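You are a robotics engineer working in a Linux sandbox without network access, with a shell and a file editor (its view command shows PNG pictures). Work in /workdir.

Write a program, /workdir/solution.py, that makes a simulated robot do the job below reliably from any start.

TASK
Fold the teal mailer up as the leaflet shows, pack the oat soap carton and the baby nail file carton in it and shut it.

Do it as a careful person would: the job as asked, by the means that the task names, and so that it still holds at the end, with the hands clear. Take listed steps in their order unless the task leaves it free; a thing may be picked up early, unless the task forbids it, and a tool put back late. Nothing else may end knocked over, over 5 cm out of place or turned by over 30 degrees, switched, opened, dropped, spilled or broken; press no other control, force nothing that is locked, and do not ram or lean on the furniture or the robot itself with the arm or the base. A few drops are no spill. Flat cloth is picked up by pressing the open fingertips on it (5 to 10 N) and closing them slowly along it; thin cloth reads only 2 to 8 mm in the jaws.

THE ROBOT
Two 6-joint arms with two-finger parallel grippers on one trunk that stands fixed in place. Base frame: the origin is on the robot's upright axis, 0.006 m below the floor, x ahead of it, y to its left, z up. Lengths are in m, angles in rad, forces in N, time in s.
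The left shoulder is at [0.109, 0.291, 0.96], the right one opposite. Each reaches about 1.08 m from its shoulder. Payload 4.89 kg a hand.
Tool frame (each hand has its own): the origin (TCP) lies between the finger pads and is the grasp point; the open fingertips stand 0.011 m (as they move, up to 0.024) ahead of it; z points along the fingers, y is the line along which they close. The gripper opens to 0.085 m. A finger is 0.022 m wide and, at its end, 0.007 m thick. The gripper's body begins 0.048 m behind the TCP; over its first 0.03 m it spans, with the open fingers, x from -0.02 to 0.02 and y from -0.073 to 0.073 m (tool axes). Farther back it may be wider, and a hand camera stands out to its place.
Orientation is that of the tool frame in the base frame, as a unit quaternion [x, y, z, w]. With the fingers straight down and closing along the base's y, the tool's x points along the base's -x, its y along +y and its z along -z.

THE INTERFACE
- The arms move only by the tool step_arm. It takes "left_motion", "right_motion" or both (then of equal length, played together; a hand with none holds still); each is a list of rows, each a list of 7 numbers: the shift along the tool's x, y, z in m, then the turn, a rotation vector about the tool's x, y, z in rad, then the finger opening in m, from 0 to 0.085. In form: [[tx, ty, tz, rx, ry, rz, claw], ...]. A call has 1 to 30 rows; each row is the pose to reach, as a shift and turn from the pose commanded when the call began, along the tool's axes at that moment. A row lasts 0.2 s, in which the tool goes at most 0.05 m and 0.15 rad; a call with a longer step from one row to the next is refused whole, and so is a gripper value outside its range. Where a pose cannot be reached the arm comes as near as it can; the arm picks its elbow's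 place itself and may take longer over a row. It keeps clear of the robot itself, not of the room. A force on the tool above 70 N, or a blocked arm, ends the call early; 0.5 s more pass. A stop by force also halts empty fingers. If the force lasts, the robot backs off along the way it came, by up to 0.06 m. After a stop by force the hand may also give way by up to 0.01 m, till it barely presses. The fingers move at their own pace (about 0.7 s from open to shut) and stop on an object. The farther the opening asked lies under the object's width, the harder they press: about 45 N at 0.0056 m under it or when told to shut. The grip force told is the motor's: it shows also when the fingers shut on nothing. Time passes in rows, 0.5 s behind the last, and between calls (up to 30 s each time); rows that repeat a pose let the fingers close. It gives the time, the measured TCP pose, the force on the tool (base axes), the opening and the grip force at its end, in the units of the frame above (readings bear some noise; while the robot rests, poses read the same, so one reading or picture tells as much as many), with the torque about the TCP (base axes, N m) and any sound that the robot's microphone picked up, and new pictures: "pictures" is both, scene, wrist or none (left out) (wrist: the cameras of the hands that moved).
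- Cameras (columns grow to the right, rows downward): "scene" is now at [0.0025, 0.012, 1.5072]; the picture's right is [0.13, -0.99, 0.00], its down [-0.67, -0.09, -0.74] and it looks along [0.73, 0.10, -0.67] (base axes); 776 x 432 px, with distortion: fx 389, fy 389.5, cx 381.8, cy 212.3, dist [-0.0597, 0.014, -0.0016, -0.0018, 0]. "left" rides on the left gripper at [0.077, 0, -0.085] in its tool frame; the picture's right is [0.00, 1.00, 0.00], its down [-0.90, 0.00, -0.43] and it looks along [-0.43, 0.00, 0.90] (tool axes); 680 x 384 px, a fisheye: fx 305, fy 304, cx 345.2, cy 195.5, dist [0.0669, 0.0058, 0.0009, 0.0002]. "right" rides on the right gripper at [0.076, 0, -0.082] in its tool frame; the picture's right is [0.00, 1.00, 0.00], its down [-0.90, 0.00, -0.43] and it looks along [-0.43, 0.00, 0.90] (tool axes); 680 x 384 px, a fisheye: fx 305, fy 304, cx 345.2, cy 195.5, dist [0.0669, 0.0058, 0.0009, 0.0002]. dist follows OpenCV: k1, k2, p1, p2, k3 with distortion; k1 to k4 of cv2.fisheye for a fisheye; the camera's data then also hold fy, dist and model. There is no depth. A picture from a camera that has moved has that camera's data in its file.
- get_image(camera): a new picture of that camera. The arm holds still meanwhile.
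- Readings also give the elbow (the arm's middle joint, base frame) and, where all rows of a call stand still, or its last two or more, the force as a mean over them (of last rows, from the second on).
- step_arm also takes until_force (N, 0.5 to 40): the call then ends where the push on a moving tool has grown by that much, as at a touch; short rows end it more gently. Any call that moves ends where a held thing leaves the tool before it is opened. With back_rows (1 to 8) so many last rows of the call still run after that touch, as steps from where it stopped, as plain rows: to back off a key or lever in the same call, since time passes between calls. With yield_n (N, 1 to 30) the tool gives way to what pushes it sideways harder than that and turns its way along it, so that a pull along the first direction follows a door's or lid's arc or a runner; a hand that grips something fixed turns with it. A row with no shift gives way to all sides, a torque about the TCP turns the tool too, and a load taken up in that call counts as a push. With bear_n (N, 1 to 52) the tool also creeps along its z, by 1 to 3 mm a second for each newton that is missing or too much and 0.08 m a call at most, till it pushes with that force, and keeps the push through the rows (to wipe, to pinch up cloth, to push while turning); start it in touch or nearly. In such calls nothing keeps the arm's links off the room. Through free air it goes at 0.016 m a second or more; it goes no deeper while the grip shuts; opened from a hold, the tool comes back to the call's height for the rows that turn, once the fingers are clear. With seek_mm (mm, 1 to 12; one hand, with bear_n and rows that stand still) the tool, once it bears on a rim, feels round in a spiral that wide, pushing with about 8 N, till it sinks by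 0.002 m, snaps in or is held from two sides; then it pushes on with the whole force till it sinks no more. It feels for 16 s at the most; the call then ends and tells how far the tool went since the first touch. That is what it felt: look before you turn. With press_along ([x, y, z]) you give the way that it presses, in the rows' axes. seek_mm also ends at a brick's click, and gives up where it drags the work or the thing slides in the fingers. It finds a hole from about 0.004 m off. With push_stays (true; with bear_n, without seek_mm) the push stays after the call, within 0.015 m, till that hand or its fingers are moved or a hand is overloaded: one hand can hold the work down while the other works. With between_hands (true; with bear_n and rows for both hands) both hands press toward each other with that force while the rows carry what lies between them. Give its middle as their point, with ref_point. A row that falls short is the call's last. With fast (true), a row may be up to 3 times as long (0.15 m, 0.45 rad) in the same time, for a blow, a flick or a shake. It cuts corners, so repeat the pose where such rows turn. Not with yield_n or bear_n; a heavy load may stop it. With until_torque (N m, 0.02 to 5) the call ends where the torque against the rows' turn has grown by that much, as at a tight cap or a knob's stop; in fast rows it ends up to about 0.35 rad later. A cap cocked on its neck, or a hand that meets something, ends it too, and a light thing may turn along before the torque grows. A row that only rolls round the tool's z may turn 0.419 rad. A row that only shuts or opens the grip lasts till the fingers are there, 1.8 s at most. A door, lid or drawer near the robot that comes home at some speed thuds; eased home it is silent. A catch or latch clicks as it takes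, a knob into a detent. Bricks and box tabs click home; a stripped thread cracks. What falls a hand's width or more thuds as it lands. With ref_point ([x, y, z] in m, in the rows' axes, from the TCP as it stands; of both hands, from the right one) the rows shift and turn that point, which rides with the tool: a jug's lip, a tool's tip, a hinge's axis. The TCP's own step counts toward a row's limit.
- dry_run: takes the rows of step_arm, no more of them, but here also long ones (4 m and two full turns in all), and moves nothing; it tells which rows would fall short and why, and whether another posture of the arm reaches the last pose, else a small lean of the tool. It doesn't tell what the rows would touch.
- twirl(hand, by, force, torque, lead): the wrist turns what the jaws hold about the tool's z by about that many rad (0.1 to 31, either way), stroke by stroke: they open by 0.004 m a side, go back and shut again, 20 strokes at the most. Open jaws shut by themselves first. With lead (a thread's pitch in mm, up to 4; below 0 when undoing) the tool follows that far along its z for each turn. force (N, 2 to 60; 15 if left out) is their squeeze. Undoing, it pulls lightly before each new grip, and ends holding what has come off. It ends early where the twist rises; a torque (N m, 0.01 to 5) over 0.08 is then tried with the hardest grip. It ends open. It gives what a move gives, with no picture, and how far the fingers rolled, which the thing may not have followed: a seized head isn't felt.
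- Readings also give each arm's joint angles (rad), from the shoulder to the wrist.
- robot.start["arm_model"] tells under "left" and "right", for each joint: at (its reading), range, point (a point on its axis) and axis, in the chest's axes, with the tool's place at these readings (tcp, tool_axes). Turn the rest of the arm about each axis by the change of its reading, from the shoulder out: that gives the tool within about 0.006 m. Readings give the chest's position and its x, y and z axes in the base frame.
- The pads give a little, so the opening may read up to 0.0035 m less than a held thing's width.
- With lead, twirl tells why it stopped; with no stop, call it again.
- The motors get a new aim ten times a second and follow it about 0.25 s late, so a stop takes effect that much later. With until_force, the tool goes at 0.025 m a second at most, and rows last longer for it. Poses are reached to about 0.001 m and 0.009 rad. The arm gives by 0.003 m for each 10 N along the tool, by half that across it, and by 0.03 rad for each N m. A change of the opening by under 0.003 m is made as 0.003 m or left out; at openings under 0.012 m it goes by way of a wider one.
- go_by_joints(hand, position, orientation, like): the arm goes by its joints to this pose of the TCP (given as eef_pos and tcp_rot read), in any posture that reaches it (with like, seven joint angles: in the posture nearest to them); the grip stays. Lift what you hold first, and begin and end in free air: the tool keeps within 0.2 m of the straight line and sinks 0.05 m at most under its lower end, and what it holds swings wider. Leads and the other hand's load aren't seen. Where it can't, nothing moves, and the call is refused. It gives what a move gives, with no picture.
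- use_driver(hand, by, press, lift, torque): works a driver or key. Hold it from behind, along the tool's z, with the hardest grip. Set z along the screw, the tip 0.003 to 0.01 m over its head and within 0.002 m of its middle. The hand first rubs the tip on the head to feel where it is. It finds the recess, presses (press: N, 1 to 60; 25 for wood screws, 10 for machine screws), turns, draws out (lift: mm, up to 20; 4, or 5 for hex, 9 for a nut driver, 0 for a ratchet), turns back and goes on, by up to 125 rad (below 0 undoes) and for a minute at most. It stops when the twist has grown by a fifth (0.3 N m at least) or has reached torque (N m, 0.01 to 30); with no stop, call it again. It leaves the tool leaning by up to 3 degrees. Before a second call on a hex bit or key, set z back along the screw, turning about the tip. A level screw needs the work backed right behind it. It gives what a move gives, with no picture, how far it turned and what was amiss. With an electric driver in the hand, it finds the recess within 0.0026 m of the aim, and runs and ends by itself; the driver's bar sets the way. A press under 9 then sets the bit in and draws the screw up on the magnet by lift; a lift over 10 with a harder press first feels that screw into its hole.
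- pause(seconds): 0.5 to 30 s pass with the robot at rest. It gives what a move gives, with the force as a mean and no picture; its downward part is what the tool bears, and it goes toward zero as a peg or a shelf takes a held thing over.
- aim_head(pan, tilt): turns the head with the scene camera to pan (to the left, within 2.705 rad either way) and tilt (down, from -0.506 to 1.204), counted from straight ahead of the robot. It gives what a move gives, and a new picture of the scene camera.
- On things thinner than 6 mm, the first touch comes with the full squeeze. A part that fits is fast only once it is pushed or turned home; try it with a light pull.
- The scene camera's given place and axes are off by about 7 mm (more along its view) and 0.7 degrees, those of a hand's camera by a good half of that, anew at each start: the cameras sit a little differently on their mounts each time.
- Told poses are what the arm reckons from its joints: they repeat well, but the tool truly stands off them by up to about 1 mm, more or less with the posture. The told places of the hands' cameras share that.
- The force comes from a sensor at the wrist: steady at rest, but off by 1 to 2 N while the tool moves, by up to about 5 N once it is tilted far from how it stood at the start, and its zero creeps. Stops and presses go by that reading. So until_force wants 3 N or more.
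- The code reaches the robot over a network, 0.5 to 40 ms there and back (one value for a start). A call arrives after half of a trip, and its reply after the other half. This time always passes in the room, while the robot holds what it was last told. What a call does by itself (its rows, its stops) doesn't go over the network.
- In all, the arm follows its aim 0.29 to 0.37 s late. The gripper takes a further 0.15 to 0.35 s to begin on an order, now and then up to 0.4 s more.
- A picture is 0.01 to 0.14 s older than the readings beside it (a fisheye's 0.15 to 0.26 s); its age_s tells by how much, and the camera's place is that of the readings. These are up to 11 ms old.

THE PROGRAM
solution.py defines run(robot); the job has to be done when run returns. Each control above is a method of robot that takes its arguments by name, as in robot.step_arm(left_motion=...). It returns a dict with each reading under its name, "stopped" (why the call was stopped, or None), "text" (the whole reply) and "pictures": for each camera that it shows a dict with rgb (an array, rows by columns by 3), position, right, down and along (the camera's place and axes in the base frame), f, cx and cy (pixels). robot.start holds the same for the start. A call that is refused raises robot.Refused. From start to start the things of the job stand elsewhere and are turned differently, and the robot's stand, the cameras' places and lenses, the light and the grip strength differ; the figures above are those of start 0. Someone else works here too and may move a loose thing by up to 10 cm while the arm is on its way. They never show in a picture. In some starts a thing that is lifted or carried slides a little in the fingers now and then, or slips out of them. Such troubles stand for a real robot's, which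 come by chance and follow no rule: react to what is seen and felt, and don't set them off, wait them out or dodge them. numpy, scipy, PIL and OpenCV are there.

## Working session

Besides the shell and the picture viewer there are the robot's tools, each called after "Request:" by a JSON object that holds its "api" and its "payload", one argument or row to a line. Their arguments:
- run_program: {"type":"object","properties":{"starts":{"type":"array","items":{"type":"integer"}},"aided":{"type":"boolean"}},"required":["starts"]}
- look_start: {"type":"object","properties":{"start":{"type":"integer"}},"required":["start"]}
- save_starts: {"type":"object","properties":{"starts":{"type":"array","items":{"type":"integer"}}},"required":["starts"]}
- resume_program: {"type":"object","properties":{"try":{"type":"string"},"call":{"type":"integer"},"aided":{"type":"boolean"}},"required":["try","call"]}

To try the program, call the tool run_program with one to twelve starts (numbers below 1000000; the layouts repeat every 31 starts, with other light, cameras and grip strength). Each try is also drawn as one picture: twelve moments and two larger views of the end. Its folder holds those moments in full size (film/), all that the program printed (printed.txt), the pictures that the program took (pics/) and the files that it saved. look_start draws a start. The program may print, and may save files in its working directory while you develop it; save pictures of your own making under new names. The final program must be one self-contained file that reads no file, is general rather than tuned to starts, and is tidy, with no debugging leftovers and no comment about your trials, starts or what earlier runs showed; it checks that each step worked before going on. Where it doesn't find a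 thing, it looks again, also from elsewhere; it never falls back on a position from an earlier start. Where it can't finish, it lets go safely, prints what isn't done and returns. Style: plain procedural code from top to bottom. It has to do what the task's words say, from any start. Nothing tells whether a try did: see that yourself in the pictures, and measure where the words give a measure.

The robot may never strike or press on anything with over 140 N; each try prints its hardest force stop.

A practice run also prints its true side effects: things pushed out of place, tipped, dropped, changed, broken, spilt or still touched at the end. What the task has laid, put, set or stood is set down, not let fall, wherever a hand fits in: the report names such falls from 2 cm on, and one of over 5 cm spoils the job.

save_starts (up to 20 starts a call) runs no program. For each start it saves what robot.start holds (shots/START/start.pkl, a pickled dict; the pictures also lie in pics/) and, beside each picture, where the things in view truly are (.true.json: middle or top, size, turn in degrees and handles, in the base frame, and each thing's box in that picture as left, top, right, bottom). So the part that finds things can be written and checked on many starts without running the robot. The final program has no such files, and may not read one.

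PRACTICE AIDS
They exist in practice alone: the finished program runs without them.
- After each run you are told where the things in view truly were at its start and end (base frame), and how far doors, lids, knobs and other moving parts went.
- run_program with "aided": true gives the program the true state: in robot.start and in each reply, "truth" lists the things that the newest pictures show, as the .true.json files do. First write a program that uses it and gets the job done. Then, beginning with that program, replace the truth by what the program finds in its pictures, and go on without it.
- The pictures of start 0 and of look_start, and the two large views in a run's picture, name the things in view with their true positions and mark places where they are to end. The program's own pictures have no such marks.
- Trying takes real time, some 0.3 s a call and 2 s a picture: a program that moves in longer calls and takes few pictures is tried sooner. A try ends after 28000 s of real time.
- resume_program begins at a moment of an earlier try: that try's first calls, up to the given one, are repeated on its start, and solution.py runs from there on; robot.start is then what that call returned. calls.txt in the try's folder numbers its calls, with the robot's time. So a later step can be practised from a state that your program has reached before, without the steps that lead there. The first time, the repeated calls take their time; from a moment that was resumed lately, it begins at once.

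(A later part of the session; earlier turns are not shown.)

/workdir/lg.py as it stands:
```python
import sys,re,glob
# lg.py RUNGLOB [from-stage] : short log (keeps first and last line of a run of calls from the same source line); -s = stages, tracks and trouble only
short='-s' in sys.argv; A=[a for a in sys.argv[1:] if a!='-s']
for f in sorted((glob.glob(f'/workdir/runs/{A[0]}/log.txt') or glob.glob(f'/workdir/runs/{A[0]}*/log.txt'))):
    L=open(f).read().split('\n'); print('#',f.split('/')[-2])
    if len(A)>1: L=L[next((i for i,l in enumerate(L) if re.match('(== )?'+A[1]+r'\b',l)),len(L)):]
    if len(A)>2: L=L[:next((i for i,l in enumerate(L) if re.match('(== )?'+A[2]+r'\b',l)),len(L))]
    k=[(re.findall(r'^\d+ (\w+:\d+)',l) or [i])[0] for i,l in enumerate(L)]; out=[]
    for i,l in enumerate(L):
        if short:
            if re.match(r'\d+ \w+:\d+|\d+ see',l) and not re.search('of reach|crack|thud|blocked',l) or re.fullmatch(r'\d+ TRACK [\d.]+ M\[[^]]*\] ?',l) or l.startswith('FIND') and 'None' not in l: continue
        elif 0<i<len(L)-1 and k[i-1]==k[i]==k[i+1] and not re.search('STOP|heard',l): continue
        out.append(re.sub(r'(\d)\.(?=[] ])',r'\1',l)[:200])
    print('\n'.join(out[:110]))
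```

Request:
{"api": "run_program", "payload": {
  "starts": [23,26,29,54],
  "aided": true
}}

```text
start 23: the program ran to its end; ended at 641 s after 349 calls; force stops 0; side effects: none; picture: runs/063_start23/film.png
truly, at the start (base frame, m): teal mailer middle [0.719, 0.112, 0.741], turned -72.0 degrees; oat soap carton middle [0.893, -0.252, 0.754], turned -103.0 degrees; teal mailer inside top [0.723, 0.113, 0.742], turned -72.0 degrees; baby nail file carton middle [0.873, -0.342, 0.752], turned -103.0 degrees; teal mailer left front ear middle [0.602, 0.196, 0.741], turned to -0.0 degrees (shut 90.0, open 0.0); teal mailer left outer wall middle [0.682, 0.231, 0.741], turned to 0.0 degrees (shut 90.0, open 0.0); teal mailer left wall top middle [0.671, 0.265, 0.741], turned to -0.0 degrees (shut 90.0, open 0.0); teal mailer left inner wall middle [0.661, 0.297, 0.741], turned to -0.0 degrees (shut 90.0, open 0.0); teal mailer front wall middle [0.636, 0.086, 0.741], turned to -0.0 degrees (shut 90.0, open 0.0); teal mailer left back ear middle [0.767, 0.248, 0.741], turned to 0.0 degrees (shut 90.0, open 0.0); teal mailer back wall middle [0.803, 0.139, 0.741], turned to -0.0 degrees (shut 90.0, open 0.0); teal mailer right front ear middle [0.671, -0.024, 0.741], turned to -0.0 degrees (shut 90.0, open 0.0); teal mailer left lid wing middle [0.854, 0.265, 0.741], turned to 0.0 degrees (shut 90.0, open 0.0); teal mailer right outer wall middle [0.757, -0.007, 0.741], turned to 0.0 degrees (shut 90.0, open 0.0); teal mailer right inner wall middle [0.778, -0.073, 0.741], turned to -0.0 degrees (shut 90.0, open 0.0); teal mailer lid middle [0.886, 0.165, 0.741], turned to -0.0 degrees (shut 90.0, open 0.0)
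truly, at the end (base frame, m): teal mailer middle [0.747, 0.148, 0.741], turned -95.0 degrees; teal mailer right wall top middle [0.739, 0.059, 0.804], turned to 79.1 degrees (shut 90.0, open 0.0); teal mailer left wall top middle [0.755, 0.238, 0.804], turned to 79.3 degrees (shut 90.0, open 0.0); teal mailer right outer wall middle [0.738, 0.055, 0.772], turned to 89.7 degrees (shut 90.0, open 0.0); teal mailer left outer wall middle [0.756, 0.242, 0.772], turned to 89.7 degrees (shut 90.0, open 0.0); teal mailer right inner wall middle [0.739, 0.062, 0.774], turned to 100.1 degrees (shut 90.0, open 0.0); teal mailer left inner wall middle [0.755, 0.234, 0.774], turned to 99.9 degrees (shut 90.0, open 0.0); teal mailer lid middle [0.747, 0.148, 0.801], turned to 91.2 degrees (shut 90.0, open 0.0); teal mailer front wall middle [0.69, 0.154, 0.772], turned to 89.4 degrees (shut 90.0, open 0.0); gift tray middle [0.883, -0.297, 0.744], turned -103.0 degrees
truly, parts that move: teal mailer left front ear turns from 90 (shut) to 0 (open) degrees: -0 at the start, -0 to 144.2 on the way, 89.5 at the end; teal mailer left outer wall turns from 90 (shut) to 0 (open) degrees: 0 at the start, 0 to 90.4 on the way, 89.7 at the end; teal mailer left wall top turns from 90 (shut) to 0 (open) degrees: -0 at the start, -0.4 to 80.6 on the way, 79.3 at the end; teal mailer left inner wall turns from 90 (shut) to 0 (open) degrees: -0 at the start, -0 to 139.1 on the way, 99.9 at the end; teal mailer front wall turns from 90 (shut) to 0 (open) degrees: -0 at the start, -0 to 127.9 on the way, 89.4 at the end; teal mailer left back ear turns from 90 (shut) to 0 (open) degrees: 0 at the start, 0 to 143.7 on the way, 89.5 at the end; teal mailer back wall turns from 90 (shut) to 0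 (open) degrees: -0 at the start, -0 to 127.6 on the way, 91 at the end; teal mailer right front ear turns from 90 (shut) to 0 (open) degrees: -0 at the start, -0 to 142.4 on the way, 89.5 at the end

start 26: the program ran to its end; ended at 674 s after 357 calls; force stops 1, the hardest at 80 N; side effects: none; picture: runs/063_start26/film.png
truly, at the start (base frame, m): teal mailer middle [0.789, 0.115, 0.733], turned -43.0 degrees; oat soap carton middle [0.848, -0.158, 0.746], turned -69.0 degrees; teal mailer inside top [0.792, 0.118, 0.734], turned -43.0 degrees; baby nail file carton middle [0.885, -0.253, 0.744], turned -69.0 degrees; gift tray middle [0.866, -0.206, 0.736], turned -69.0 degrees; teal mailer left inner wall middle [0.647, 0.247, 0.733], turned to -0.0 degrees (shut 90.0, open 0.0); teal mailer left front ear middle [0.646, 0.129, 0.733], turned to -0.0 degrees (shut 90.0, open 0.0); teal mailer left wall top middle [0.672, 0.223, 0.733], turned to -0.0 degrees (shut 90.0, open 0.0); teal mailer right front ear middle [0.815, -0.027, 0.733], turned to -0.0 degrees (shut 90.0, open 0.0); teal mailer left outer wall middle [0.698, 0.2, 0.733], turned to 0.0 degrees (shut 90.0, open 0.0); teal mailer front wall middle [0.73, 0.05, 0.733], turned to -0.0 degrees (shut 90.0, open 0.0); teal mailer left back ear middle [0.764, 0.256, 0.733], turned to 0.0 degrees (shut 90.0, open 0.0); teal mailer right wall top middle [0.907, 0.006, 0.733], turned to -0.0 degrees (shut 90.0, open 0.0); teal mailer right inner wall middle [0.932, -0.017, 0.733], turned to -0.0 degrees (shut 90.0, open 0.0); teal mailer right outer wall middle [0.881, 0.03, 0.733], turned to 0.0 degrees (shut 90.0, open 0.0)
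truly, at the end (base frame, m): teal mailer middle [0.768, 0.156, 0.733], turned -84.0 degrees; teal mailer left wall top middle [0.758, 0.245, 0.796], turned to 92.9 degrees (shut 90.0, open 0.0); teal mailer right wall top middle [0.777, 0.066, 0.796], turned to 79.2 degrees (shut 90.0, open 0.0); teal mailer left outer wall middle [0.758, 0.249, 0.764], turned to 89.6 degrees (shut 90.0, open 0.0); teal mailer right outer wall middle [0.778, 0.063, 0.764], turned to 89.7 degrees (shut 90.0, open 0.0); teal mailer left inner wall middle [0.759, 0.242, 0.764], turned to 86.6 degrees (shut 90.0, open 0.0); teal mailer right lid wing middle [0.777, 0.074, 0.77], turned to 89.0 degrees (shut 90.0, open 0.0); teal mailer right inner wall middle [0.777, 0.07, 0.766], turned to 100.1 degrees (shut 90.0, open 0.0); teal mailer lid middle [0.768, 0.156, 0.793], turned to 91.2 degrees (shut 90.0, open 0.0); teal mailer front wall middle [0.711, 0.15, 0.764], turned to 89.2 degrees (shut 90.0, open 0.0); gift tray middle [0.869, -0.209, 0.736], turned -69.0 degrees
truly, parts that move: teal mailer left inner wall turns from 90 (shut) to 0 (open) degrees: -0 at the start, -0 to 140.1 on the way, 86.6 at the end; teal mailer left front ear turns from 90 (shut) to 0 (open) degrees: -0 at the start, -0 to 144.9 on the way, 89.5 at the end; teal mailer left wall top turns from 90 (shut) to 0 (open) degrees: -0 at the start, -0.3 to 95 on the way, 92.9 at the end; teal mailer right front ear turns from 90 (shut) to 0 (open) degrees: -0 at the start, -0 to 143.2 on the way, 89.5 at the end; teal mailer left outer wall turns from 90 (shut) to 0 (open) degrees: 0 at the start, 0 to 90.5 on the way, 89.6 at the end; teal mailer front wall turns from 90 (shut) to 0 (open) degrees: -0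 at the start, -0 to 129.1 on the way, 89.2 at the end; teal mailer left back ear turns from 90 (shut) to 0 (open) degrees: 0 at the start, -0.3 to 147.2 on the way, 89.5 at the end; teal mailer right wall top turns from 90 (shut) to 0 (open) degrees: -0 at the start, -0 to 80.5 on the way, 79.2 at the end

start 29: the program ran to its end; ended at 623 s after 343 calls; force stops 1, the hardest at 79 N; side effects: none; picture: runs/063_start29/film.png
truly, at the start (base frame, m): teal mailer middle [0.656, 0.2, 0.746], turned -66.0 degrees; oat soap carton middle [0.791, -0.163, 0.759], turned -43.0 degrees; teal mailer inside top [0.659, 0.201, 0.748], turned -66.0 degrees; baby nail file carton middle [0.857, -0.225, 0.758], turned -43.0 degrees; teal mailer left back ear middle [0.688, 0.34, 0.746], turned to 0.0 degrees (shut 90.0, open 0.0); teal mailer back wall middle [0.736, 0.236, 0.746], turned to -0.0 degrees (shut 90.0, open 0.0); teal mailer left outer wall middle [0.604, 0.314, 0.746], turned to 0.0 degrees (shut 90.0, open 0.0); teal mailer left wall top middle [0.59, 0.346, 0.746], turned to -0.0 degrees (shut 90.0, open 0.0); teal mailer left lid wing middle [0.772, 0.367, 0.746], turned to 0.0 degrees (shut 90.0, open 0.0); teal mailer lid middle [0.815, 0.271, 0.746], turned to -0.0 degrees (shut 90.0, open 0.0); teal mailer left inner wall middle [0.576, 0.377, 0.746], turned to -0.0 degrees (shut 90.0, open 0.0); teal mailer left front ear middle [0.53, 0.269, 0.746], turned to -0.0 degrees (shut 90.0, open 0.0); teal mailer front wall middle [0.576, 0.164, 0.746], turned to -0.0 degrees (shut 90.0, open 0.0); teal mailer right back ear middle [0.782, 0.13, 0.746], turned to 0.0 degrees (shut 90.0, open 0.0); teal mailer tuck flap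 middle [0.89, 0.305, 0.746], turned to -0.0 degrees (shut 90.0, open 0.0); teal mailer right lid wing middle [0.858, 0.175, 0.746], turned to 0.0 degrees (shut 90.0, open 0.0)
truly, at the end (base frame, m): teal mailer middle [0.67, 0.206, 0.746], turned -83.0 degrees; teal mailer right wall top middle [0.681, 0.117, 0.809], turned to 92.0 degrees (shut 90.0, open 0.0); teal mailer left wall top middle [0.659, 0.296, 0.81], turned to 79.6 degrees (shut 90.0, open 0.0); teal mailer right outer wall middle [0.681, 0.113, 0.778], turned to 89.6 degrees (shut 90.0, open 0.0); teal mailer left outer wall middle [0.659, 0.299, 0.778], turned to 89.6 degrees (shut 90.0, open 0.0); teal mailer right lid wing middle [0.681, 0.124, 0.784], turned to 88.7 degrees (shut 90.0, open 0.0); teal mailer left inner wall middle [0.66, 0.292, 0.78], turned to 99.7 degrees (shut 90.0, open 0.0); teal mailer right inner wall middle [0.68, 0.12, 0.778], turned to 87.7 degrees (shut 90.0, open 0.0); teal mailer lid middle [0.67, 0.206, 0.807], turned to 91.2 degrees (shut 90.0, open 0.0); teal mailer front wall middle [0.613, 0.2, 0.778], turned to 89.2 degrees (shut 90.0, open 0.0); gift tray middle [0.824, -0.194, 0.75], turned -43.0 degrees
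truly, parts that move: teal mailer left back ear turns from 90 (shut) to 0 (open) degrees: 0 at the start, 0 to 144.4 on the way, 89.5 at the end; teal mailer back wall turns from 90 (shut) to 0 (open) degrees: -0 at the start, -0 to 132.2 on the way, 91.2 at the end; teal mailer left outer wall turns from 90 (shut) to 0 (open) degrees: 0 at the start, 0 to 90.5 on the way, 89.6 at the end; teal mailer left wall top turns from 90 (shut) to 0 (open) degrees: -0 at the start, -0.2 to 81.4 on the way, 79.6 at the end; teal mailer left lid wing turns from 90 (shut) to 0 (open) degrees: 0 at the start, 0 to 94.1 on the way, 89 at the end; teal mailer lid turns from 90 (shut) to 0 (open) degrees: -0 at the start, -67.8 to 91.2 on the way, 91.2 at the end; teal mailer left inner wall turns from 90 (shut) to 0 (open) degrees: -0 at the start, -0 to 140.4 on the way, 99.7 at the end; teal mailer left front ear turns from 90 (shut) to 0 (open) degrees: -0 at the start, -0 to 142.7 on the way, 89.5 at the end

start 54: the program ran to its end; ended at 348 s after 197 calls; force stops 0; side effects: gift box left back ear is still touched; picture: runs/063_start54/film.png
truly, at the start (base frame, m): teal mailer middle [0.719, 0.112, 0.741], turned -72.0 degrees; oat soap carton middle [0.893, -0.252, 0.754], turned -103.0 degrees; teal mailer inside top [0.723, 0.113, 0.742], turned -72.0 degrees; baby nail file carton middle [0.873, -0.342, 0.752], turned -103.0 degrees; teal mailer left inner wall middle [0.661, 0.297, 0.741], turned to -0.0 degrees (shut 90.0, open 0.0); teal mailer left wall top middle [0.671, 0.265, 0.741], turned to -0.0 degrees (shut 90.0, open 0.0); teal mailer left outer wall middle [0.682, 0.231, 0.741], turned to 0.0 degrees (shut 90.0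, open 0.0); teal mailer left back ear middle [0.767, 0.248, 0.741], turned to 0.0 degrees (shut 90.0, open 0.0); teal mailer left lid wing middle [0.854, 0.265, 0.741], turned to 0.0 degrees (shut 90.0, open 0.0); teal mailer left front ear middle [0.602, 0.196, 0.741], turned to -0.0 degrees (shut 90.0, open 0.0); teal mailer back wall middle [0.803, 0.139, 0.741], turned to -0.0 degrees (shut 90.0, open 0.0); teal mailer lid middle [0.886, 0.165, 0.741], turned to -0.0 degrees (shut 90.0, open 0.0); gift tray middle [0.883, -0.297, 0.744], turned -103.0 degrees; teal mailer front wall middle [0.636, 0.086, 0.741], turned to -0.0 degrees (shut 90.0, open 0.0); teal mailer right inner wall middle [0.778, -0.073, 0.741], turned to -0.0 degrees (shut 90.0, open 0.0); teal mailer tuck flap middle [0.965, 0.19, 0.741], turned to -0.0 degrees (shut 90.0, open 0.0)
truly, at the end (base frame, m): teal mailer middle [0.655, 0.103, 0.757], turned -73.0 degrees; oat soap carton middle [0.893, -0.252, 0.754], turned -103.0 degrees; teal mailer inside top [0.659, 0.104, 0.758], turned -73.0 degrees; teal mailer left back ear middle [0.709, 0.217, 0.765], turned to 81.6 degrees (shut 90.0, open 0.0); teal mailer right front ear middle [0.653, -0.002, 0.805], turned to 66.2 degrees (shut 90.0, open 0.0); teal mailer right outer wall middle [0.691, -0.017, 0.758], turned to 0.0 degrees (shut 90.0, open 0.0); teal mailer right back ear middle [0.763, 0.036, 0.765], turned to 78.0 degrees (shut 90.0, open 0.0); teal mailer left outer wall middle [0.625, 0.22, 0.773], turned to 31.0 degrees (shut 90.0, open 0.0); teal mailer left wall top middle [0.622, 0.25, 0.79], turned to 1.1 degrees (shut 90.0, open 0.0); teal mailer right wall top middle [0.701, -0.05, 0.758], turned to 0.5 degrees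 (shut 90.0, open 0.0); teal mailer back wall middle [0.737, 0.127, 0.741], turned to 17.1 degrees (shut 90.0, open 0.0); teal mailer left inner wall middle [0.622, 0.274, 0.814], turned to 17.1 degrees (shut 90.0, open 0.0); teal mailer left front ear middle [0.6, 0.183, 0.805], turned to 84.0 degrees (shut 90.0, open 0.0); teal mailer left lid wing middle [0.791, 0.25, 0.751], turned to 27.8 degrees (shut 90.0, open 0.0); teal mailer right inner wall middle [0.711, -0.083, 0.758], turned to 0.4 degrees (shut 90.0, open 0.0); teal mailer front wall middle [0.602, 0.087, 0.805], turned to 70.5 degrees (shut 90.0, open 0.0)
truly, parts that move: teal mailer left inner wall turns from 90 (shut) to 0 (open) degrees: -0 at the start, -0 to 36.8 on the way, 17.1 at the end; teal mailer left wall top turns from 90 (shut) to 0 (open) degrees: -0 at the start, -0.2 to 13.2 on the way, 1.1 at the end; teal mailer left outer wall turns from 90 (shut) to 0 (open) degrees: 0 at the start, 0 to 79.2 on the way, 31 at the end; teal mailer left back ear turns from 90 (shut) to 0 (open) degrees: 0 at the start, 0 to 143.2 on the way, 81.6 at the end; teal mailer left lid wing turns from 90 (shut) to 0 (open) degrees: 0 at the start, 0 to 52.4 on the way, 27.8 at the end; teal mailer left front ear turns from 90 (shut) to 0 (open) degrees: -0 at the start, -0 to 144.9 on the way, 84 at the end; teal mailer back wall turns from 90 (shut) to 0 (open) degrees: -0 at the start, -0 to 84.5 on the way, 17.1 at the end; teal mailer lid turns from 90 (shut) to 0 (open) degrees: -0 at the start, -3.2 to 0.8 on the way, 0.4 at the end
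```

```bash
cd /workdir && python lg.py 063_start54 walls | head -90
```

```text
# 063_start54
== walls @23 t=38 real=48
24 hold_down:614 r[44.5 170.1 18.5] F[-0.7 0.5 -1 ] g60.5/0.0 M[-0.7 0.2 1.5 0.2 0 ]
25 hold_down:615 r[44.5 170.6 9.4] F[-0.5 0.2 0.1] g60.5/0.2 STOP M[-0.6 1.2 1.5 0.2 0 ]
26 hold_down:617 r[44.4 170.8 8.4] F[0.9 -4 29.6] g65.3/17.4 
28 TRACK 0.01 M[-1 1 1.5 0.2 0 ]
29 set_flap_ajar:834 l[-123.4 185.9 11.9] F[-0.2 0.1 0.3] g44.0/0.1 
30 set_flap_ajar:836 l[-122.9 186 4.7] F[-0.2 -0.1 1.3] g44.0/0.5 STOP 
31 set_flap_ajar:839 l[-113.4 186.6 4.9] F[-6 -0.5 3.5] g45.1/3.0 
36 set_flap_ajar:839 l[-94.1 188 48.6] F[-10.4 0.9 7.9] g45.6/5.2 M[3.2 2.7 1.5 0.2 0 ] lw=46
37 set_flap_ajar:846 l[-104.6 186.3 63.4] F[0.3 -0 0 ] g44.0/0.0 lw=21
38 set_flap_ajar:847 l[-145.1 186.4 69.2] F[0.5 0.1 0.9] g44.0/0.1 
40 TRACK 0.01 M[-0.1 -0.2 1.5 -0 0 ]
41 lift_off:629 r[41.3 167.2 13.2] F[-0.4 0.4 1.5] g58.4/0.1 STOP stopped in row 3 (right hand): the held thing left the tool M[-2.3 -3 1.5 -0 0 ]
42 lift_off:629 r[41.2 167.9 44.7] F[-0.1 0.2 -1.1] g61.6/0.0 
43 hold_down:614 r[45.3 -30 18 ] F[-0.7 0.2 -1.2] g61.1/0.1 
44 hold_down:615 r[44.8 -29.7 9.3] F[-0.3 -0.7 0.8] g59.5/0.2 STOP M[-2.2 -2 1.5 -0 0 ]
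45 hold_down:617 r[43.6 -28 8.3] F[-0.3 -2 35.2] g64.8/17.4 M[-2 1 1.5 -0 0 ]
47 TRACK 0.01 M[-1 -0 1.5 -0.1 0 ]
48 get_under_flap:853 l[-136 186.6 20.1] F[-0.7 -0.7 4.5] g43.5/0.0 
49 get_under_flap:854 l[-107.6 186.4 19.8] F[-3.4 0.6 5.7] g44.0/0.5 
50 fold_back_wall:877 l[-92.6 185.2 18.3] F[3.8 -2 1.5] g3.2/23.8 M[-1 -0 1.5 0.9 0 ] lw=52 back=2
51 fold_back_wall:881 l[-94.7 26.8 121.7] F[-1.8 4 19.9] g6.7/28.0 M[3.5 -21.4 1.5 6.9 0 ] lw=45 back=84 lid=-3
52 fold_back_wall:881 l[-94.8 26.8 121.7] F[-1.9 4.7 17.6] g6.7/27.6 
53 fold_back_wall:882 l[-97.1 94.3 128 ] F[-1.3 0.7 -0.3] g50.9/0.1 M[5.6 -20.5 1.5 4.9 0 ] lw=32 back=51 lid=1
54 fold_back_wall:883 l[-199.4 -79.7 180.2] F[0.2 -0.4 0.9] g84.8/0.1 back=40
55 lift_off:629 r[45 -30.3 27.4] F[-0.6 0.1 -1.4] g63.7/0.2 STOP stopped in row 3 (right hand): the held thing left the tool 
56 lift_off:629 r[44.5 -28.7 67.9] F[-0.2 -0.3 -1.4] g60.8/0.1 
57 withdraw:637 r[200 -79.6 180 ] F[0.2 -1.2 -1 ] g84.8/0.1 lw=28
60 TRACK 0.01 M[-0.5 0.7 1.5 -0.2 0 ]
61 hold_down:614 l[-44.4 18 17.3] F[-0.3 -0.2 -0.1] g40.0/0.1 
62 hold_down:615 l[-44.4 18 4 ] F[-0.4 -0.4 0.9] g40.0/0.2 STOP 
63 hold_down:617 l[-43.3 20 3.2] F[-1.6 -5.1 32 ] g41.9/9.4 M[-0.2 2.7 1.5 -0.2 0 ]
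65 TRACK 0.01 M[-0.7 0.1 1.5 -0.3 0 ]
66 fold_front_wall:897 r[64.2 -121.4 -22.4] F[-1 0.4 -1.3] g0.0/21.1 M[-0.5 1.1 1.5 -0.3 0 ]
67 fold_front_wall:898 r[65.1 -32 31.1] F[-1 -2.6 0.8] g0.0/19.0 M[-0.2 3.1 1.5 0.7 0 ] front=129
68 fold_front_wall:898 r[65.1 -31.9 31 ] F[-0.6 -2.1 1 ] g0.0/19.1 
69 fold_front_wall:899 r[200.4 -80.4 180.2] F[-0 -0.9 -0.8] g84.5/0.1 front=74
72 TRACK 0.02 M[-0.6 -0.1 1.5 -0.3 0 ]
73 fold_ear:916 r[132.4 -87 25.9] F[-0.4 -0 -1.3] g0.0/21.7 
74 fold_ear:917 r[61.9 -30.7 35.6] F[0.5 -0 -0.8] g0.0/21.8 rfe=140 front=67
75 fold_ear:917 r[61.9 -30.7 35.6] F[0.4 -0 -0.8] g0.0/21.4 
76 fold_ear:918 r[163.5 0.3 75.5] F[0.1 -0.6 -1.3] g60.0/0.1 rfe=81
79 TRACK 0.01 M[-0.2 0.1 1.5 -0.2 0 ]
80 fold_ear:916 r[135 99 8.3] F[-0.2 -0.2 -1.5] g0.0/20.5 
81 fold_ear:917 r[58.1 54.5 41.1] F[0.9 -0.6 -1.1] g0.0/20.6 rbe=142 back=35
82 fold_ear:917 r[58.1 54.5 41.1] F[0.8 -0.6 -1.1] g0.0/20.2 
83 fold_ear:918 r[163.5 0 75.1] F[-0.2 -1 -1.6] g60.0/0.0 rbe=82
86 TRACK 0.01 M[-0 0.3 1.5 -0.2 0 ]
87 lift_off:629 l[-44.9 14 28.3] F[-0.6 -0.6 -0.4] g49.6/0.1 STOP stopped in row 3 (left hand): the held thing left the tool M[-0.4 -1.7 1.5 -0.2 0 ]
89 lift_off:629 r[163.2 1.1 94.3] F[-0.1 -0.4 -1.6] g60.0/0.0 
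90 withdraw:637 l[-200.3 -80.1 180 ] F[0.1 -0.6 0.9] g84.8/0.0 r[199.6 -79.4 179.3] F[0.5 -0.7 -1 ] g84.0/0.1 
91 hold_down:614 r[40 0.7 18.1] F[0.3 0 -0.8] g30.4/0.1 
92 hold_down:615 r[39.9 0.6 7.1] F[0 0 0.6] g30.4/0.0 STOP 
93 hold_down:617 r[39.6 1.9 6.4] F[0.2 -4 31.2] g31.7/5.9 M[-0.2 -0.7 1.5 -0.2 0 ]
95 TRACK 0.01 M[-0.6 0.8 1.5 -0.1 0 ]
96 fold_ear:916 l[-133.9 -91.4 22.6] F[0.2 0.8 1.1] g0.0/23.0 
97 fold_ear:917 l[-60.8 -36 38.1] F[-1 0.9 1.5] g0.0/23.4 lfe=145
98 fold_ear:917 l[-60.8 -36 38.1] F[-0.8 0.9 1.5] g0.0/23.5 
99 fold_ear:918 l[-163.2 -0.1 75.3] F[-0.2 0 1.2] g60.0/0.0 lfe=84
102 TRACK 0.02 M[0.9 0.3 1.5 0.1 0 ]
103 fold_ear:916 l[-134.4 100.3 6 ] F[-0.5 0.6 1.2] g0.0/22.1 lbe=3
104 fold_ear:917 l[-57.7 57.4 40.9] F[-1.3 -0.2 1.9] g0.0/22.4 lbe=143
105 fold_ear:917 l[-57.8 57.4 40.9] F[-1.2 -0.1 1.9] g0.0/22.6 
106 fold_ear:918 l[-164.2 0.1 75.1] F[0 -0.3 1.3] g60.5/0.0 lbe=83
109 TRACK 0.02 M[1.1 0.1 1.5 0.1 0 ]
== sides @109 t=208 real=352
110 set_flap_ajar:834 l[-211.2 0 12.3] F[-0.4 -0.1 0.3] g44.5/0.1 
111 set_flap_ajar:836 l[-210.8 0.1 4.9] F[0 -1.1 2.3] g44.8/0.4 STOP 
112 set_flap_ajar:839 l[-200.4 -0.1 4.9] F[-2.8 -0.6 4.4] g45.1/1.2 
117 set_flap_ajar:839 l[-177.3 0.8 54.9] F[-11.6 0.1 9.4] g46.7/5.9 M[4.6 2.6 1.5 0.1 0 ] li=37 lt=9
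118 set_flap_ajar:846 l[-189.5 -0.4 72.1] F[0.4 -0.7 0.4] g44.5/0.1 M[3.6 2.7 1.5 0.1 0 ] li=15 lt=-0
119 set_flap_ajar:847 l[-231.7 0.2 75.4] F[0.2 -0.3 1 ] g44.5/0.1 
121 TRACK 0.01 M[-0.7 0.6 1.5 -0.3 0 ]
122 get_under_flap:853 l[-224.6 -0.3 20.5] F[-0.7 0.5 3.8] g44.5/0.1 
123 get_under_flap:854 l[-196.6 -0.4 20.1] F[-3.9 0.1 7.1] g44.8/0.1 
124 raise_side:951 l[-68.8 -0.3 108.3] F[-1.3 -0.4 1.3] g44.8/0.4 li=28 lt=8 lo=79
125 raise_side:952 l[-206.2 -0.4 119.8] F[0.4 -0.2 0.6] g44.5/0.1 li=17 lt=1 lo=41
127 TRACK 0.02 M[-0.9 1 1.5 -0.4 0 ] li 13/17
128 lift_off:629 r[36.6 -1.1 24.4] F[0.1 -0.5 -0.8] g28.5/0.1 STOP stopped in row 3 (right hand): the held thing left the tool M[-1.3 -1 1.5 -0.4 0 ]
129 lift_off:629 r[36.5 1 45.8] F[0.1 -0.2 -1.5] g28.5/0.1 
130 square_walls:967 r[95.4 -0 75.6] F[0.3 -0.2 -0.3] g84.0/0.1 
131 square_walls:969 r[96.2 -0.1 64.9] F[-0.1 0.3 -0.9] g84.0/0.0 STOP M[-5.4 -12.4 1.5 2.6 0 ] rfe=78 rbe=76 front=73
132 square_walls:972 r[95.5 -0.4 62.6] F[0.4 0.3 1.9] g78.1/0.8 M[-5.9 -15.4 1.5 2.6 0 ] front=76
140 square_walls:972 r[95.4 -0 40.3] F[0.2 -0.3 -0.2] g29.6/0.0 M[-14 -37.3 1.5 11.6 0 ] rbe=66 front=74
141 roll_side:1009 l[-210.9 -0.5 24.2] F[-0.2 0.2 1.4] g13.6/0.0 
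142 roll_side:1010 l[-93.5 0.1 90.5] F[-0.6 0.1 1.7] g60.5/0.2 M[-5.4 -34.8 1.5 12.6 0 ] lbe=88 rbe=74
143 roll_inner_wall:994 l[-79 -0.6 80.2] F[-0.3 0.1 2 ] g60.5/0.1 M[7.4 -31 1.5 13.6 0 ] lbe=90 rbe=80
153 roll_inner_wall:994 l[-87.3 0.1 35.1] F[0.1 -0.3 0.5] g17.3/0.1 
154 roll_side:1017 l[-89.6 0.5 31.9] F[-0.3 -0.3 0.6] g8.8/0.3 M[12.5 -31 1.5 13.6 0 ] lbe=86
```

```bash
cd /workdir && sed -n '/== home/,$p' runs/063_start23/log.txt | cut -c1-200; sed -n '/== home/,$p' runs/063_start26/log.txt | cut -c1-200
```

```text
== home @318 t=585 real=960
319 let_wing_go:1330 l[-120.5 -45. 109.3] F[-2.3 -0.4 -1.4] g14.0/0.0 M[0.5 -0.8 1.2 -0.1 0. ] lw=87 lid=35
320 shut_lid:1418 l[-200.2 -80. 180.1] F[-1. 1.2 1.2] g85.0/0.1 
322 TRACK 0.07 M[-1. -0.3 1.2 0. 0. ]
323 shut_lid:1423 l[-18.2 -6.1 165. ] F[-0.8 2. 0.6] g60.8/0.1 
324 shut_lid:1424 l[-9.7 -13.8 142.7] F[-1. 1.6 1.3] g60.8/0.0 
325 let_wing_go:1330 r[119.3 -45.1 108.8] F[-0.2 1.6 0. ] g14.0/0.1 M[4. -10.9 1.2 0. 0. ] soap[31.9 -8.5 14.7 -1. 0. ] file[-34.6 -6.3 12.7 0. 0. ] tuck=82 lid=26 rw=84 lw=85
326 pin_mailer:1389 r[159. 0.1 113.9] F[-0. 0.2 0.5] g71.6/0.0 M[3.1 -12. 1.2 0. 0. ]
328 TRACK 0.04 M[1.1 0.4 1.2 0.4 0. ] tuck 72/84 rw 94/84
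329 hold_down:614 r[98.6 -0.1 74. ] F[-0.3 0.8 0.6] g71.6/0.1 M[1.1 -0.6 1.2 0.4 0. ] tuck=85
330 hold_down:615 r[98.6 -0.1 65.3] F[0.3 0.7 2. ] g72.0/0.3 STOP 
331 hold_down:617 r[97.9 0.9 64.4] F[1.8 -2.5 26.4] g73.4/14.0 M[0.2 -0.7 1.2 0.4 0. ]
332 steer_tuck_flap_in:1397 l[-10.4 -15.9 136. ] F[0.3 1.4 3.2] g54.4/1.2 rw=87 lid=34 lw=87
333 steer_tuck_flap_in:1397 l[-10.4 -18.3 128.5] F[-1.1 1.7 2.7] g48.2/0.8 tuck=95 lid=38
334 steer_tuck_flap_in:1397 l[-10. -20.7 119.8] F[-1.5 1.3 2. ] g42.8/1.1 M[0.1 0.3 1.2 0.4 0. ] tuck=107 lid=43
335 steer_tuck_flap_in:1397 l[-9.7 -23.3 108.6] F[-2.2 -1.3 3.2] g36.7/1.4 tuck=119 lid=51
336 steer_tuck_flap_in:1397 l[-9.7 -29. 96.6] F[-2.6 -0. 2.9] g37.1/3.0 lid=59
337 steer_tuck_flap_in:1397 l[-10.2 -32.2 86.3] F[-2.6 0.5 1.8] g36.7/2.9 lid=66
338 steer_tuck_flap_in:1400 l[-10.3 -48.2 91.2] F[-1.4 3.1 2.8] g60.8/1.4 M[-0. 1.3 1.2 0.4 0. ] tuck=102 lid=73
339 shut_lid:1431 l[-10.3 -49. 66.8] F[-0.3 2.1 9.4] g61.2/2.4 rw=89 tuck=88 lid=91 lw=89
340 lift_off:629 l[-10.3 -50.9 82. ] F[-1.2 1. 0.2] g60.5/0.0 
341 withdraw:637 l[-201. -79.6 180.2] F[-1.4 1.5 0.5] g85.0/0.0 
342 lift_off:629 r[98.4 0.3 65.2] F[-0.1 1.1 2.9] g71.6/0.4 STOP stopped in row 3 (right hand): the held thing left the tool M[1.1 0.4 1.2 0.4 0. ]
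343 lift_off:629 r[98.1 0.7 83.6] F[0.2 0.7 0.8] g71.6/0.0 
344 withdraw:637 r[200.1 -79.5 180.4] F[0.4 0.8 1.1] g85.0/0.1 
345 lid_is_shut:1408 l[-200. 20.9 50.1] F[-1.8 2.6 0.9] g85.0/0.1 
348 TRACK 0.05 M[1.1 0.2 1.2 0. 0. ]
349 lid_is_shut:1412 l[-199.8 -80.1 180.3] F[-1.4 1. 0.8] g85.0/0.1 
== END @349 t=641 real=1092
== home @326 t=616 real=1036
327 let_wing_go:1330 l[-120.9 -45.7 109.5] F[3.3 1.3 -0.9] g14.1/0.1 M[-2.1 -3.5 2.2 0.3 0. ] file[34.5 2.5 13.7 1.3 0. ] lw=87
328 shut_lid:1418 l[-200.1 -79.8 179.9] F[1.5 -3.6 -0.3] g84.0/0.0 
330 TRACK 0.09 M[-1.9 -2. 2.2 0.3 0. ]
331 shut_lid:1423 l[-18.3 -6.7 163.9] F[0.4 -2.6 0.1] g60.0/0.1 
332 shut_lid:1424 l[-10.1 -14.9 141.3] F[0.5 -3. 0.3] g60.0/0.2 
333 let_wing_go:1330 r[120.9 -44. 109. ] F[-0.2 -0.8 3.1] g14.1/0.1 M[-3. -2.9 2.2 0.3 0. ] lid=33 rw=87
334 pin_mailer:1389 r[159.2 -0.5 114.6] F[-0.7 -0.5 0.5] g73.0/0.1 M[-3.1 -3.9 2.2 0.3 0. ]
336 TRACK 0.07 M[0. -1.9 2.2 0.3 0. ] rw 94/87
337 hold_down:614 r[99.1 -0.1 73.8] F[-0.8 -0.1 0.6] g73.0/0.0 
338 hold_down:615 r[99.3 0.2 66.7] F[-0.2 -0.4 1.4] g73.0/0.5 STOP soap[-32.1 9.8 15.7 1.3 0. ]
339 hold_down:617 r[99. 0.7 65.9] F[1.1 -6.4 28.4] g74.5/15.4 
340 steer_tuck_flap_in:1397 l[-9.7 -16.4 136.8] F[2.8 -1.9 2. ] g54.3/0.0 tuck=85
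341 steer_tuck_flap_in:1397 l[-10.7 -17.5 129. ] F[0.8 1.2 0.4] g48.3/4.6 tuck=98 lid=38
342 steer_tuck_flap_in:1397 l[-10.2 -21.1 120.9] F[0.9 -2.7 2.5] g44.5/0.0 tuck=107 lid=44
343 steer_tuck_flap_in:1397 l[-10.3 -23.9 109.2] F[1.1 -3.7 2.7] g37.6/1.0 tuck=120 lid=52
344 steer_tuck_flap_in:1397 l[-10.3 -29.5 98.2] F[1.8 -3.3 2.4] g38.0/1.3 lid=58
345 steer_tuck_flap_in:1397 l[-10.4 -33.1 87.4] F[2.2 -3.5 3.4] g38.4/3.7 tuck=118 lid=66
346 steer_tuck_flap_in:1400 l[-10.9 -47. 92.3] F[1.1 2.2 1.9] g60.4/3.0 tuck=103 lid=72
347 shut_lid:1431 l[-10.7 -49.2 68.1] F[1.7 -0.8 10.4] g60.4/3.0 rw=89 tuck=88 lid=91 lw=89
348 lift_off:629 l[-10.9 -50.9 83. ] F[0.8 -2.6 -0.6] g59.7/0.0 
349 withdraw:637 l[-200.3 -80.4 180.4] F[1.3 -3.4 -0. ] g84.7/0.0 
350 lift_off:629 r[99.5 -0.1 70. ] F[-0.4 -0.5 3.1] g81.3/0.2 STOP stopped in row 3 (right hand): the held thing left the tool M[-1.7 1.3 2.2 1.3 0. ] soap[-33.9 13. 15.7 2.3 0. ]
351 lift_off:629 r[99.6 0.9 85. ] F[-1.1 -0.3 -0.5] g71.8/0.0 
352 withdraw:637 r[200.4 -79.7 179.8] F[-1.6 -0.2 0.7] g84.0/0.1 
353 lid_is_shut:1408 l[-200.3 20.6 49.7] F[2.7 -3.7 -0. ] g84.7/0.1 
356 TRACK 0.07 M[-0.7 -1.2 2.2 -0. 0. ]
357 lid_is_shut:1412 l[-199.9 -79.6 180. ] F[0.8 -4.2 -0.1] g84.7/0.1 
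== END @357 t=674 real=1168
```

```bash
cd /workdir && for f in runs/05[5-8]*/log.txt runs/063*/log.txt; do echo -n "$(basename $(dirname $f)) "; grep -E "fold_back_wall" $f | sed -n '2p' | cut -d' ' -f3- | cut -c1-150; done 2>/dev/null | grep back=; grep -A3 "shut_lid" runs/056_start4/log.txt | grep -E "lid=|TRACK" | cut -c1-170 | tail -12
```

```text
055_start0 l[-93. 12.8 118.7] F[-3.8 1.6 3. ] g3.2/39.0 M[-0.8 -2.4 1.1 0.9 0. ] back=132 lid=-58
055_start16 l[-94.2 13.8 118.3] F[-6.2 -0.6 0.6] g2.8/74.7 M[-1.5 -1.9 0.1 0.6 0. ] back=130 lid=-57
055_start2 055_start27 l[-93.8 14. 117.9] F[-3.7 1.4 8.8] g3.1/60.0 M[-1.6 -1.6 0.7 -0. 0. ] back=132 lid=-58
055_start28 055_start30 l[-92.1 13.9 116.9] F[0.6 3.1 6.2] g3.2/49.6 M[-1. -1.2 -0.2 0.5 0. ] back=133 lid=-58
055_start44 l[-93.8 13. 118.5] F[-2.8 0.9 10.2] g2.7/67.2 M[-0.2 -1.2 -0.4 0.5 0. ] back=130 lid=-56
055_start5 l[-94.3 13.1 118.7] F[-6.5 4.5 9.6] g2.9/73.8 M[-1.9 -1.8 0.6 1.6 0. ] back=130 lid=-56
056_start11 l[-96.6 26. 116.9] F[-4.9 0.5 2.9] g2.7/80.2 M[-0.5 -1.3 0.9 1.1 0. ] back=131 lid=-67
056_start12 l[-94.9 24.3 116.4] F[3.1 0.5 9.1] g3.2/29.8 M[-0.4 -1.9 0.8 1.6 0. ] back=132 lid=-65
056_start14 l[-96.8 24.3 115.7] F[-4.1 -2.9 10.6] g2.9/24.9 M[-2.3 -2.6 0.9 0.8 0. ] back=134 lid=-70
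056_start2 056_start28 l[-96.3 25.5 117.3] F[-3.4 1.2 7.8] g2.8/73.4 M[-1.3 -2.3 0.4 0.7 0. ] back=131 lid=-66
056_start3 l[-95.9 23.4 118.1] F[-4.2 -2.7 12.5] g3.5/17.2 M[-0. -1.9 0.8 1. 0. ] back=130 lid=-62
056_start31 l[-95.2 24.9 116.3] F[-0.5 1.4 4.5] g3.1/36.2 M[-2.5 -3. 2.7 1.4 0. ] soap[218.3 231.7 16.2 -70.6 0. ] file[251.4 138.1 15.2 -70.6 0. ] back=132 lid=-
056_start4 l[-96.7 25.2 117.5] F[-1.5 -1.3 8.2] g3.2/77.4 M[-1.2 -4.4 1.3 1.7 0. ] back=131 lid=-68
056_start6 l[-93. 24.9 116.2] F[-1.1 -0.8 8.4] g3.2/38.8 M[1.1 -1.3 -0.2 0.3 0. ] back=133 lid=-69
056_start7 l[-94.6 25.9 114.9] F[-3.9 1.1 3.6] g3.1/52.0 M[-1.5 -2.6 2.5 1.2 0. ] back=134 lid=-70
056_start8 l[-96. 24.9 117. ] F[0.9 -0. 3.6] g2.8/55.6 M[-2.2 -5.1 0.5 2.6 0. ] back=131 lid=-67
056_start9 l[-96.5 25.2 116.8] F[-1. 4.4 1.8] g3.2/82.0 M[-1.7 -2.5 0. 0.9 0. ] back=131 lid=-66
057_start11 058_start15 l[-95.3 25.5 117.7] F[-5.3 -0.1 6.7] g3.2/72.5 M[0.9 -1.4 1.5 2.2 0. ] back=131 lid=-67
058_start17 l[-95.8 26.4 115.7] F[-4.6 5.7 0.5] g3.1/41.6 M[-0.9 -2.1 0.5 1. 0. ] back=132 lid=-67
058_start19 l[-94.9 25.4 116.7] F[2.4 -3.3 8.5] g3.2/36.5 M[-0.2 -1.3 0.6 0.4 0. ] back=133 lid=-68
058_start2 l[-96.3 25.2 117.4] F[-4.6 0.7 8. ] g3.1/67.2 M[-5. -5.8 0.3 3.7 0. ] lw=50 back=129 lid=-64
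058_start20 l[-95.2 25.9 116.3] F[-4.1 3.9 4.8] g3.2/31.6 M[-1.6 -1.7 0.7 0.3 0. ] back=133 lid=-68
058_start21 l[-96.8 26.6 115.5] F[-8.3 8.6 1.2] g3.2/64.9 M[-3.4 -1.4 0.9 1.3 0. ] back=130 lid=-65
058_start3 l[-95.7 25. 118.3] F[-3.8 -0.5 10.3] g3.5/18.2 M[-0. -0.9 0.8 0.9 0. ] back=128 lid=-60
058_start31 l[-93.4 26.4 113.6] F[0.6 2.7 2.8] g3.1/36.3 M[-1.2 -1.2 2.8 1.6 0. ] soap[223.2 231.2 16.3 -71.4 0. ] file[254.8 136.1 15.3 -71.4 0. ] back=134 lid=-
058_start4 l[-96.7 25.6 116.2] F[-2.9 -0.3 6.9] g3.2/77.1 M[-1.7 -2.8 1.6 2.2 0. ] back=132 lid=-69
058_start9 l[-95.8 26.2 115.7] F[-1.8 5.3 0.8] g3.2/82.6 M[-2.1 -2.2 0.5 0.9 0. ] back=131 lid=-66
063_start23 l[-96. 26.5 118. ] F[-5.2 2.9 5.9] g3.2/81.7 M[-1.4 -3.5 1.2 2.1 0. ] back=127 lid=-63
063_start26 l[-94.5 25.2 114.6] F[3.9 1.9 4.5] g3.0/51.4 M[-1.6 -2.8 2.2 1.4 0. ] back=134 lid=-69
063_start29 l[-95.5 25.6 115.9] F[-2.3 1.4 8.2] g2.6/73.3 M[-0.3 -1.2 -0. 0.6 0. ] back=132 lid=-68
063_start54 l[-94.7 26.8 121.7] F[-1.8 4. 19.9] g6.7/28.0 M[3.5 -21.4 1.5 6.9 0. ] lw=45 back=84 lid=-3
319 TRACK 0.10 M[-1.1 -1.2 1.3 0.4 0. ]
331 shut_lid:1400 l[-9.8 -44.8 75.4] F[5.5 9.5 25.9] g60.8/0.0 STOP M[-2.2 -11.2 1.3 1.4 0. ] soap[29.7 -17.5 14.8 1.4 0. ] file[-37.3 -23.8 12.8 2.4 0. ] lid=82 tuck=96
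```

```bash
cd /workdir && grep -E "seat_side" runs/063_start26/log.txt | cut -c1-220; echo; grep -E "seat_side" runs/063_start29/log.txt | cut -c1-220; cat t8.py
```

```text
157 seat_side:1029 l[-91. 34.9 29.6] F[-4.4 -3.7 16.9] g12.5/23.6 M[-1.3 15.4 2.2 -6.9 0. ] li=123 lt=57 rfe=78
158 seat_side:1036 l[-90.9 35. 29.3] F[-3.5 -5.8 38.6] g12.2/23.3 lt=59
159 seat_side:1036 l[-90.8 35.2 28.7] F[-4.6 -6.8 46.9] g12.2/22.7 li=120
160 seat_side:1036 l[-90.8 35.3 28.2] F[-1.2 -8.8 52.1] g12.2/22.8 li=114 lt=66
161 seat_side:1036 l[-90.8 35.4 27.8] F[-1.6 -9.4 59.1] g12.2/22.9 
162 seat_side:1036 l[-90.8 35.5 27.8] F[-2.3 -10. 67.9] g12.2/22.8 
163 seat_side:1036 l[-90.1 35.1 26.6] F[3.2 0.4 2.2] g13.7/0.0 STOP stopped in row 2 (left hand): the force on the tool passed its limit at 80 N (the readings are from after the stop) M[-1.1 16.4 2.2 -6.9 0. ] lt=62
164 seat_side:1039 l[-92.3 37. 25.2] F[3.2 -2.3 7.5] g13.3/9.0 M[-1.8 18.6 2.2 -5.9 0. ] li=118 rfe=76
165 seat_side:1029 l[-90.5 37.4 23.7] F[0.5 -1. 5.8] g9.9/17.9 M[0.2 24.3 2.2 -0.9 0. ] lt=60
166 seat_side:1036 l[-90.4 37.5 23.6] F[0.9 -2.4 27.5] g9.5/17.4 
167 seat_side:1036 l[-90.3 37.4 23.3] F[-0.1 -3.4 35.1] g9.5/17.0 
168 seat_side:1036 l[-90.2 37.6 22.7] F[-1.1 -4.4 42.1] g9.9/17.7 li=113 lt=67
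169 seat_side:1036 l[-90.7 34.9 15.9] F[2.8 -6.3 40.5] g11.8/0.0 heard: click, click li=85 lt=95 back=87
170 seat_side:1039 l[-92.7 37.7 20.5] F[4.3 0.5 -1.1] g12.2/0.3 M[-1.4 26.6 3.2 -1.9 1. ]
218 seat_side:1029 r[90.8 35.8 22.5] F[2.3 -1.2 4.7] g9.9/11.1 M[0.9 0.3 2.2 2.2 0. ] ri=122 rt=56
219 seat_side:1036 r[91.2 35.4 19.4] F[1. -0.7 4.6] g9.9/6.8 STOP stopped in row 3 (right hand): the held thing left the tool ri=110 rt=70
220 seat_side:1036 r[91.1 35.4 19.4] F[4.2 -3.1 19.7] g9.9/7.3 
221 seat_side:1036 r[91.1 35.4 19.3] F[5.5 -4.2 27.5] g9.9/7.1 
222 seat_side:1036 r[91.1 35.8 18.3] F[5.8 -4.8 32.1] g9.9/9.1 ri=103 rt=77
223 seat_side:1036 r[91. 35.8 18.1] F[6.1 -6. 39.7] g9.9/8.5 heard: click, click ri=100 rt=80 back=89
224 seat_side:1039 r[91. 35.7 18. ] F[3.4 -1.2 -1.5] g9.9/8.1 

156 seat_side:1029 l[-90.8 34.8 27.7] F[-2.9 -4.2 14.6] g11.9/21.1 M[-2.1 12.5 -0. -6.5 0. ] li=123 lt=57 rfe=78
157 seat_side:1036 l[-90.8 35.1 26.7] F[-3.8 -4.8 37.8] g11.6/20.7 li=120 lt=60
158 seat_side:1036 l[-90.8 35.1 25.6] F[-4.7 -5.2 44. ] g11.6/20.2 
159 seat_side:1036 l[-90.8 35.1 25.5] F[0.5 -5.2 52.7] g11.6/19.9 
160 seat_side:1036 l[-90.8 35.1 25.4] F[0.7 -5.2 62.2] g11.6/19.7 
161 seat_side:1036 l[-90.8 33.7 17.5] F[-1. -1. 3.6] g14.5/0.1 STOP heard: click, click stopped in row 3 (left hand): the force on the tool passed its limit at 79 N (the readings are from after the stop) M[-2.1 12.5 -0. 
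162 seat_side:1039 l[-91.3 36.6 22.4] F[1.3 -3.1 1.4] g11.6/6.7 M[-3. 14.5 3. -5.5 1. ] rfe=76
210 seat_side:1029 r[89.8 35.7 21.5] F[1. -2.8 2.2] g11.9/23.9 STOP stopped in row 11 (right hand): the held thing left the tool M[1.5 4. -0. 3.1 0. ] ri=126 rt=50
211 seat_side:1029 r[90.6 35.9 21.4] F[2.8 -2.8 -2.1] g10.6/12.7 ri=122 rt=56
212 seat_side:1036 r[90.8 36. 20.5] F[4.2 -4.8 15.6] g9.9/10.3 ri=120 rt=59
213 seat_side:1036 r[90.6 36.1 20. ] F[7.8 -5.9 22.5] g9.9/9.6 
214 seat_side:1036 r[90.9 36.1 19.3] F[5.7 -6.2 27.6] g10.6/10.6 M[1.5 5. -0. 3.1 0. ] ri=117 rt=63
215 seat_side:1036 r[90.7 36.3 18.6] F[5.8 -3.7 35. ] g10.6/12.3 ri=111 rt=69
216 seat_side:1036 r[90.7 36.1 18. ] F[6.9 -7.2 41.1] g10.6/13.2 ri=107 rt=73
217 seat_side:1036 r[89.5 35. 14.6] F[1.4 -5.2 42.7] g12.9/1.3 heard: click, click ri=86 rt=94 front=89
218 seat_side:1039 r[91.7 35.7 21.2] F[-0.6 -1.1 -3. ] g12.9/1.0 
import sys,re,glob
for f in sorted(glob.glob(f'runs/{sys.argv[1]}*/log.txt')):
    st={}; out=''; last=''
    for l in open(f):
        st.update(re.findall(r'(\w+)=(-?\d+)',l))
        m=re.match(r'\d+ seat_side:(\d+) ([lr])\[([^]]*)\] F\[([^]]*)\] g([\d.]+)/([\d.]+)',l)
        if m:
            h=m[2]; p=list(map(float,m[3].split())); F=list(map(float,m[4].split()))
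            if h!=last: out+='\n'+f.split('/')[1][4:]+' '+h; last=h; n=0
            n+=1
            if (F[2]>float(sys.argv[2]) or 'click' in l) and n<int((sys.argv+[12])[3]): out+=f" |x{abs(p[0]):.1f} z{p[2]:.0f} F{F[2]:.0f} g{m[5]}/{float(m[6]):.0f} {st[h+'t']}+{st[h+'i']}"+'C'*l.count('click')
    print(out[1:])
```

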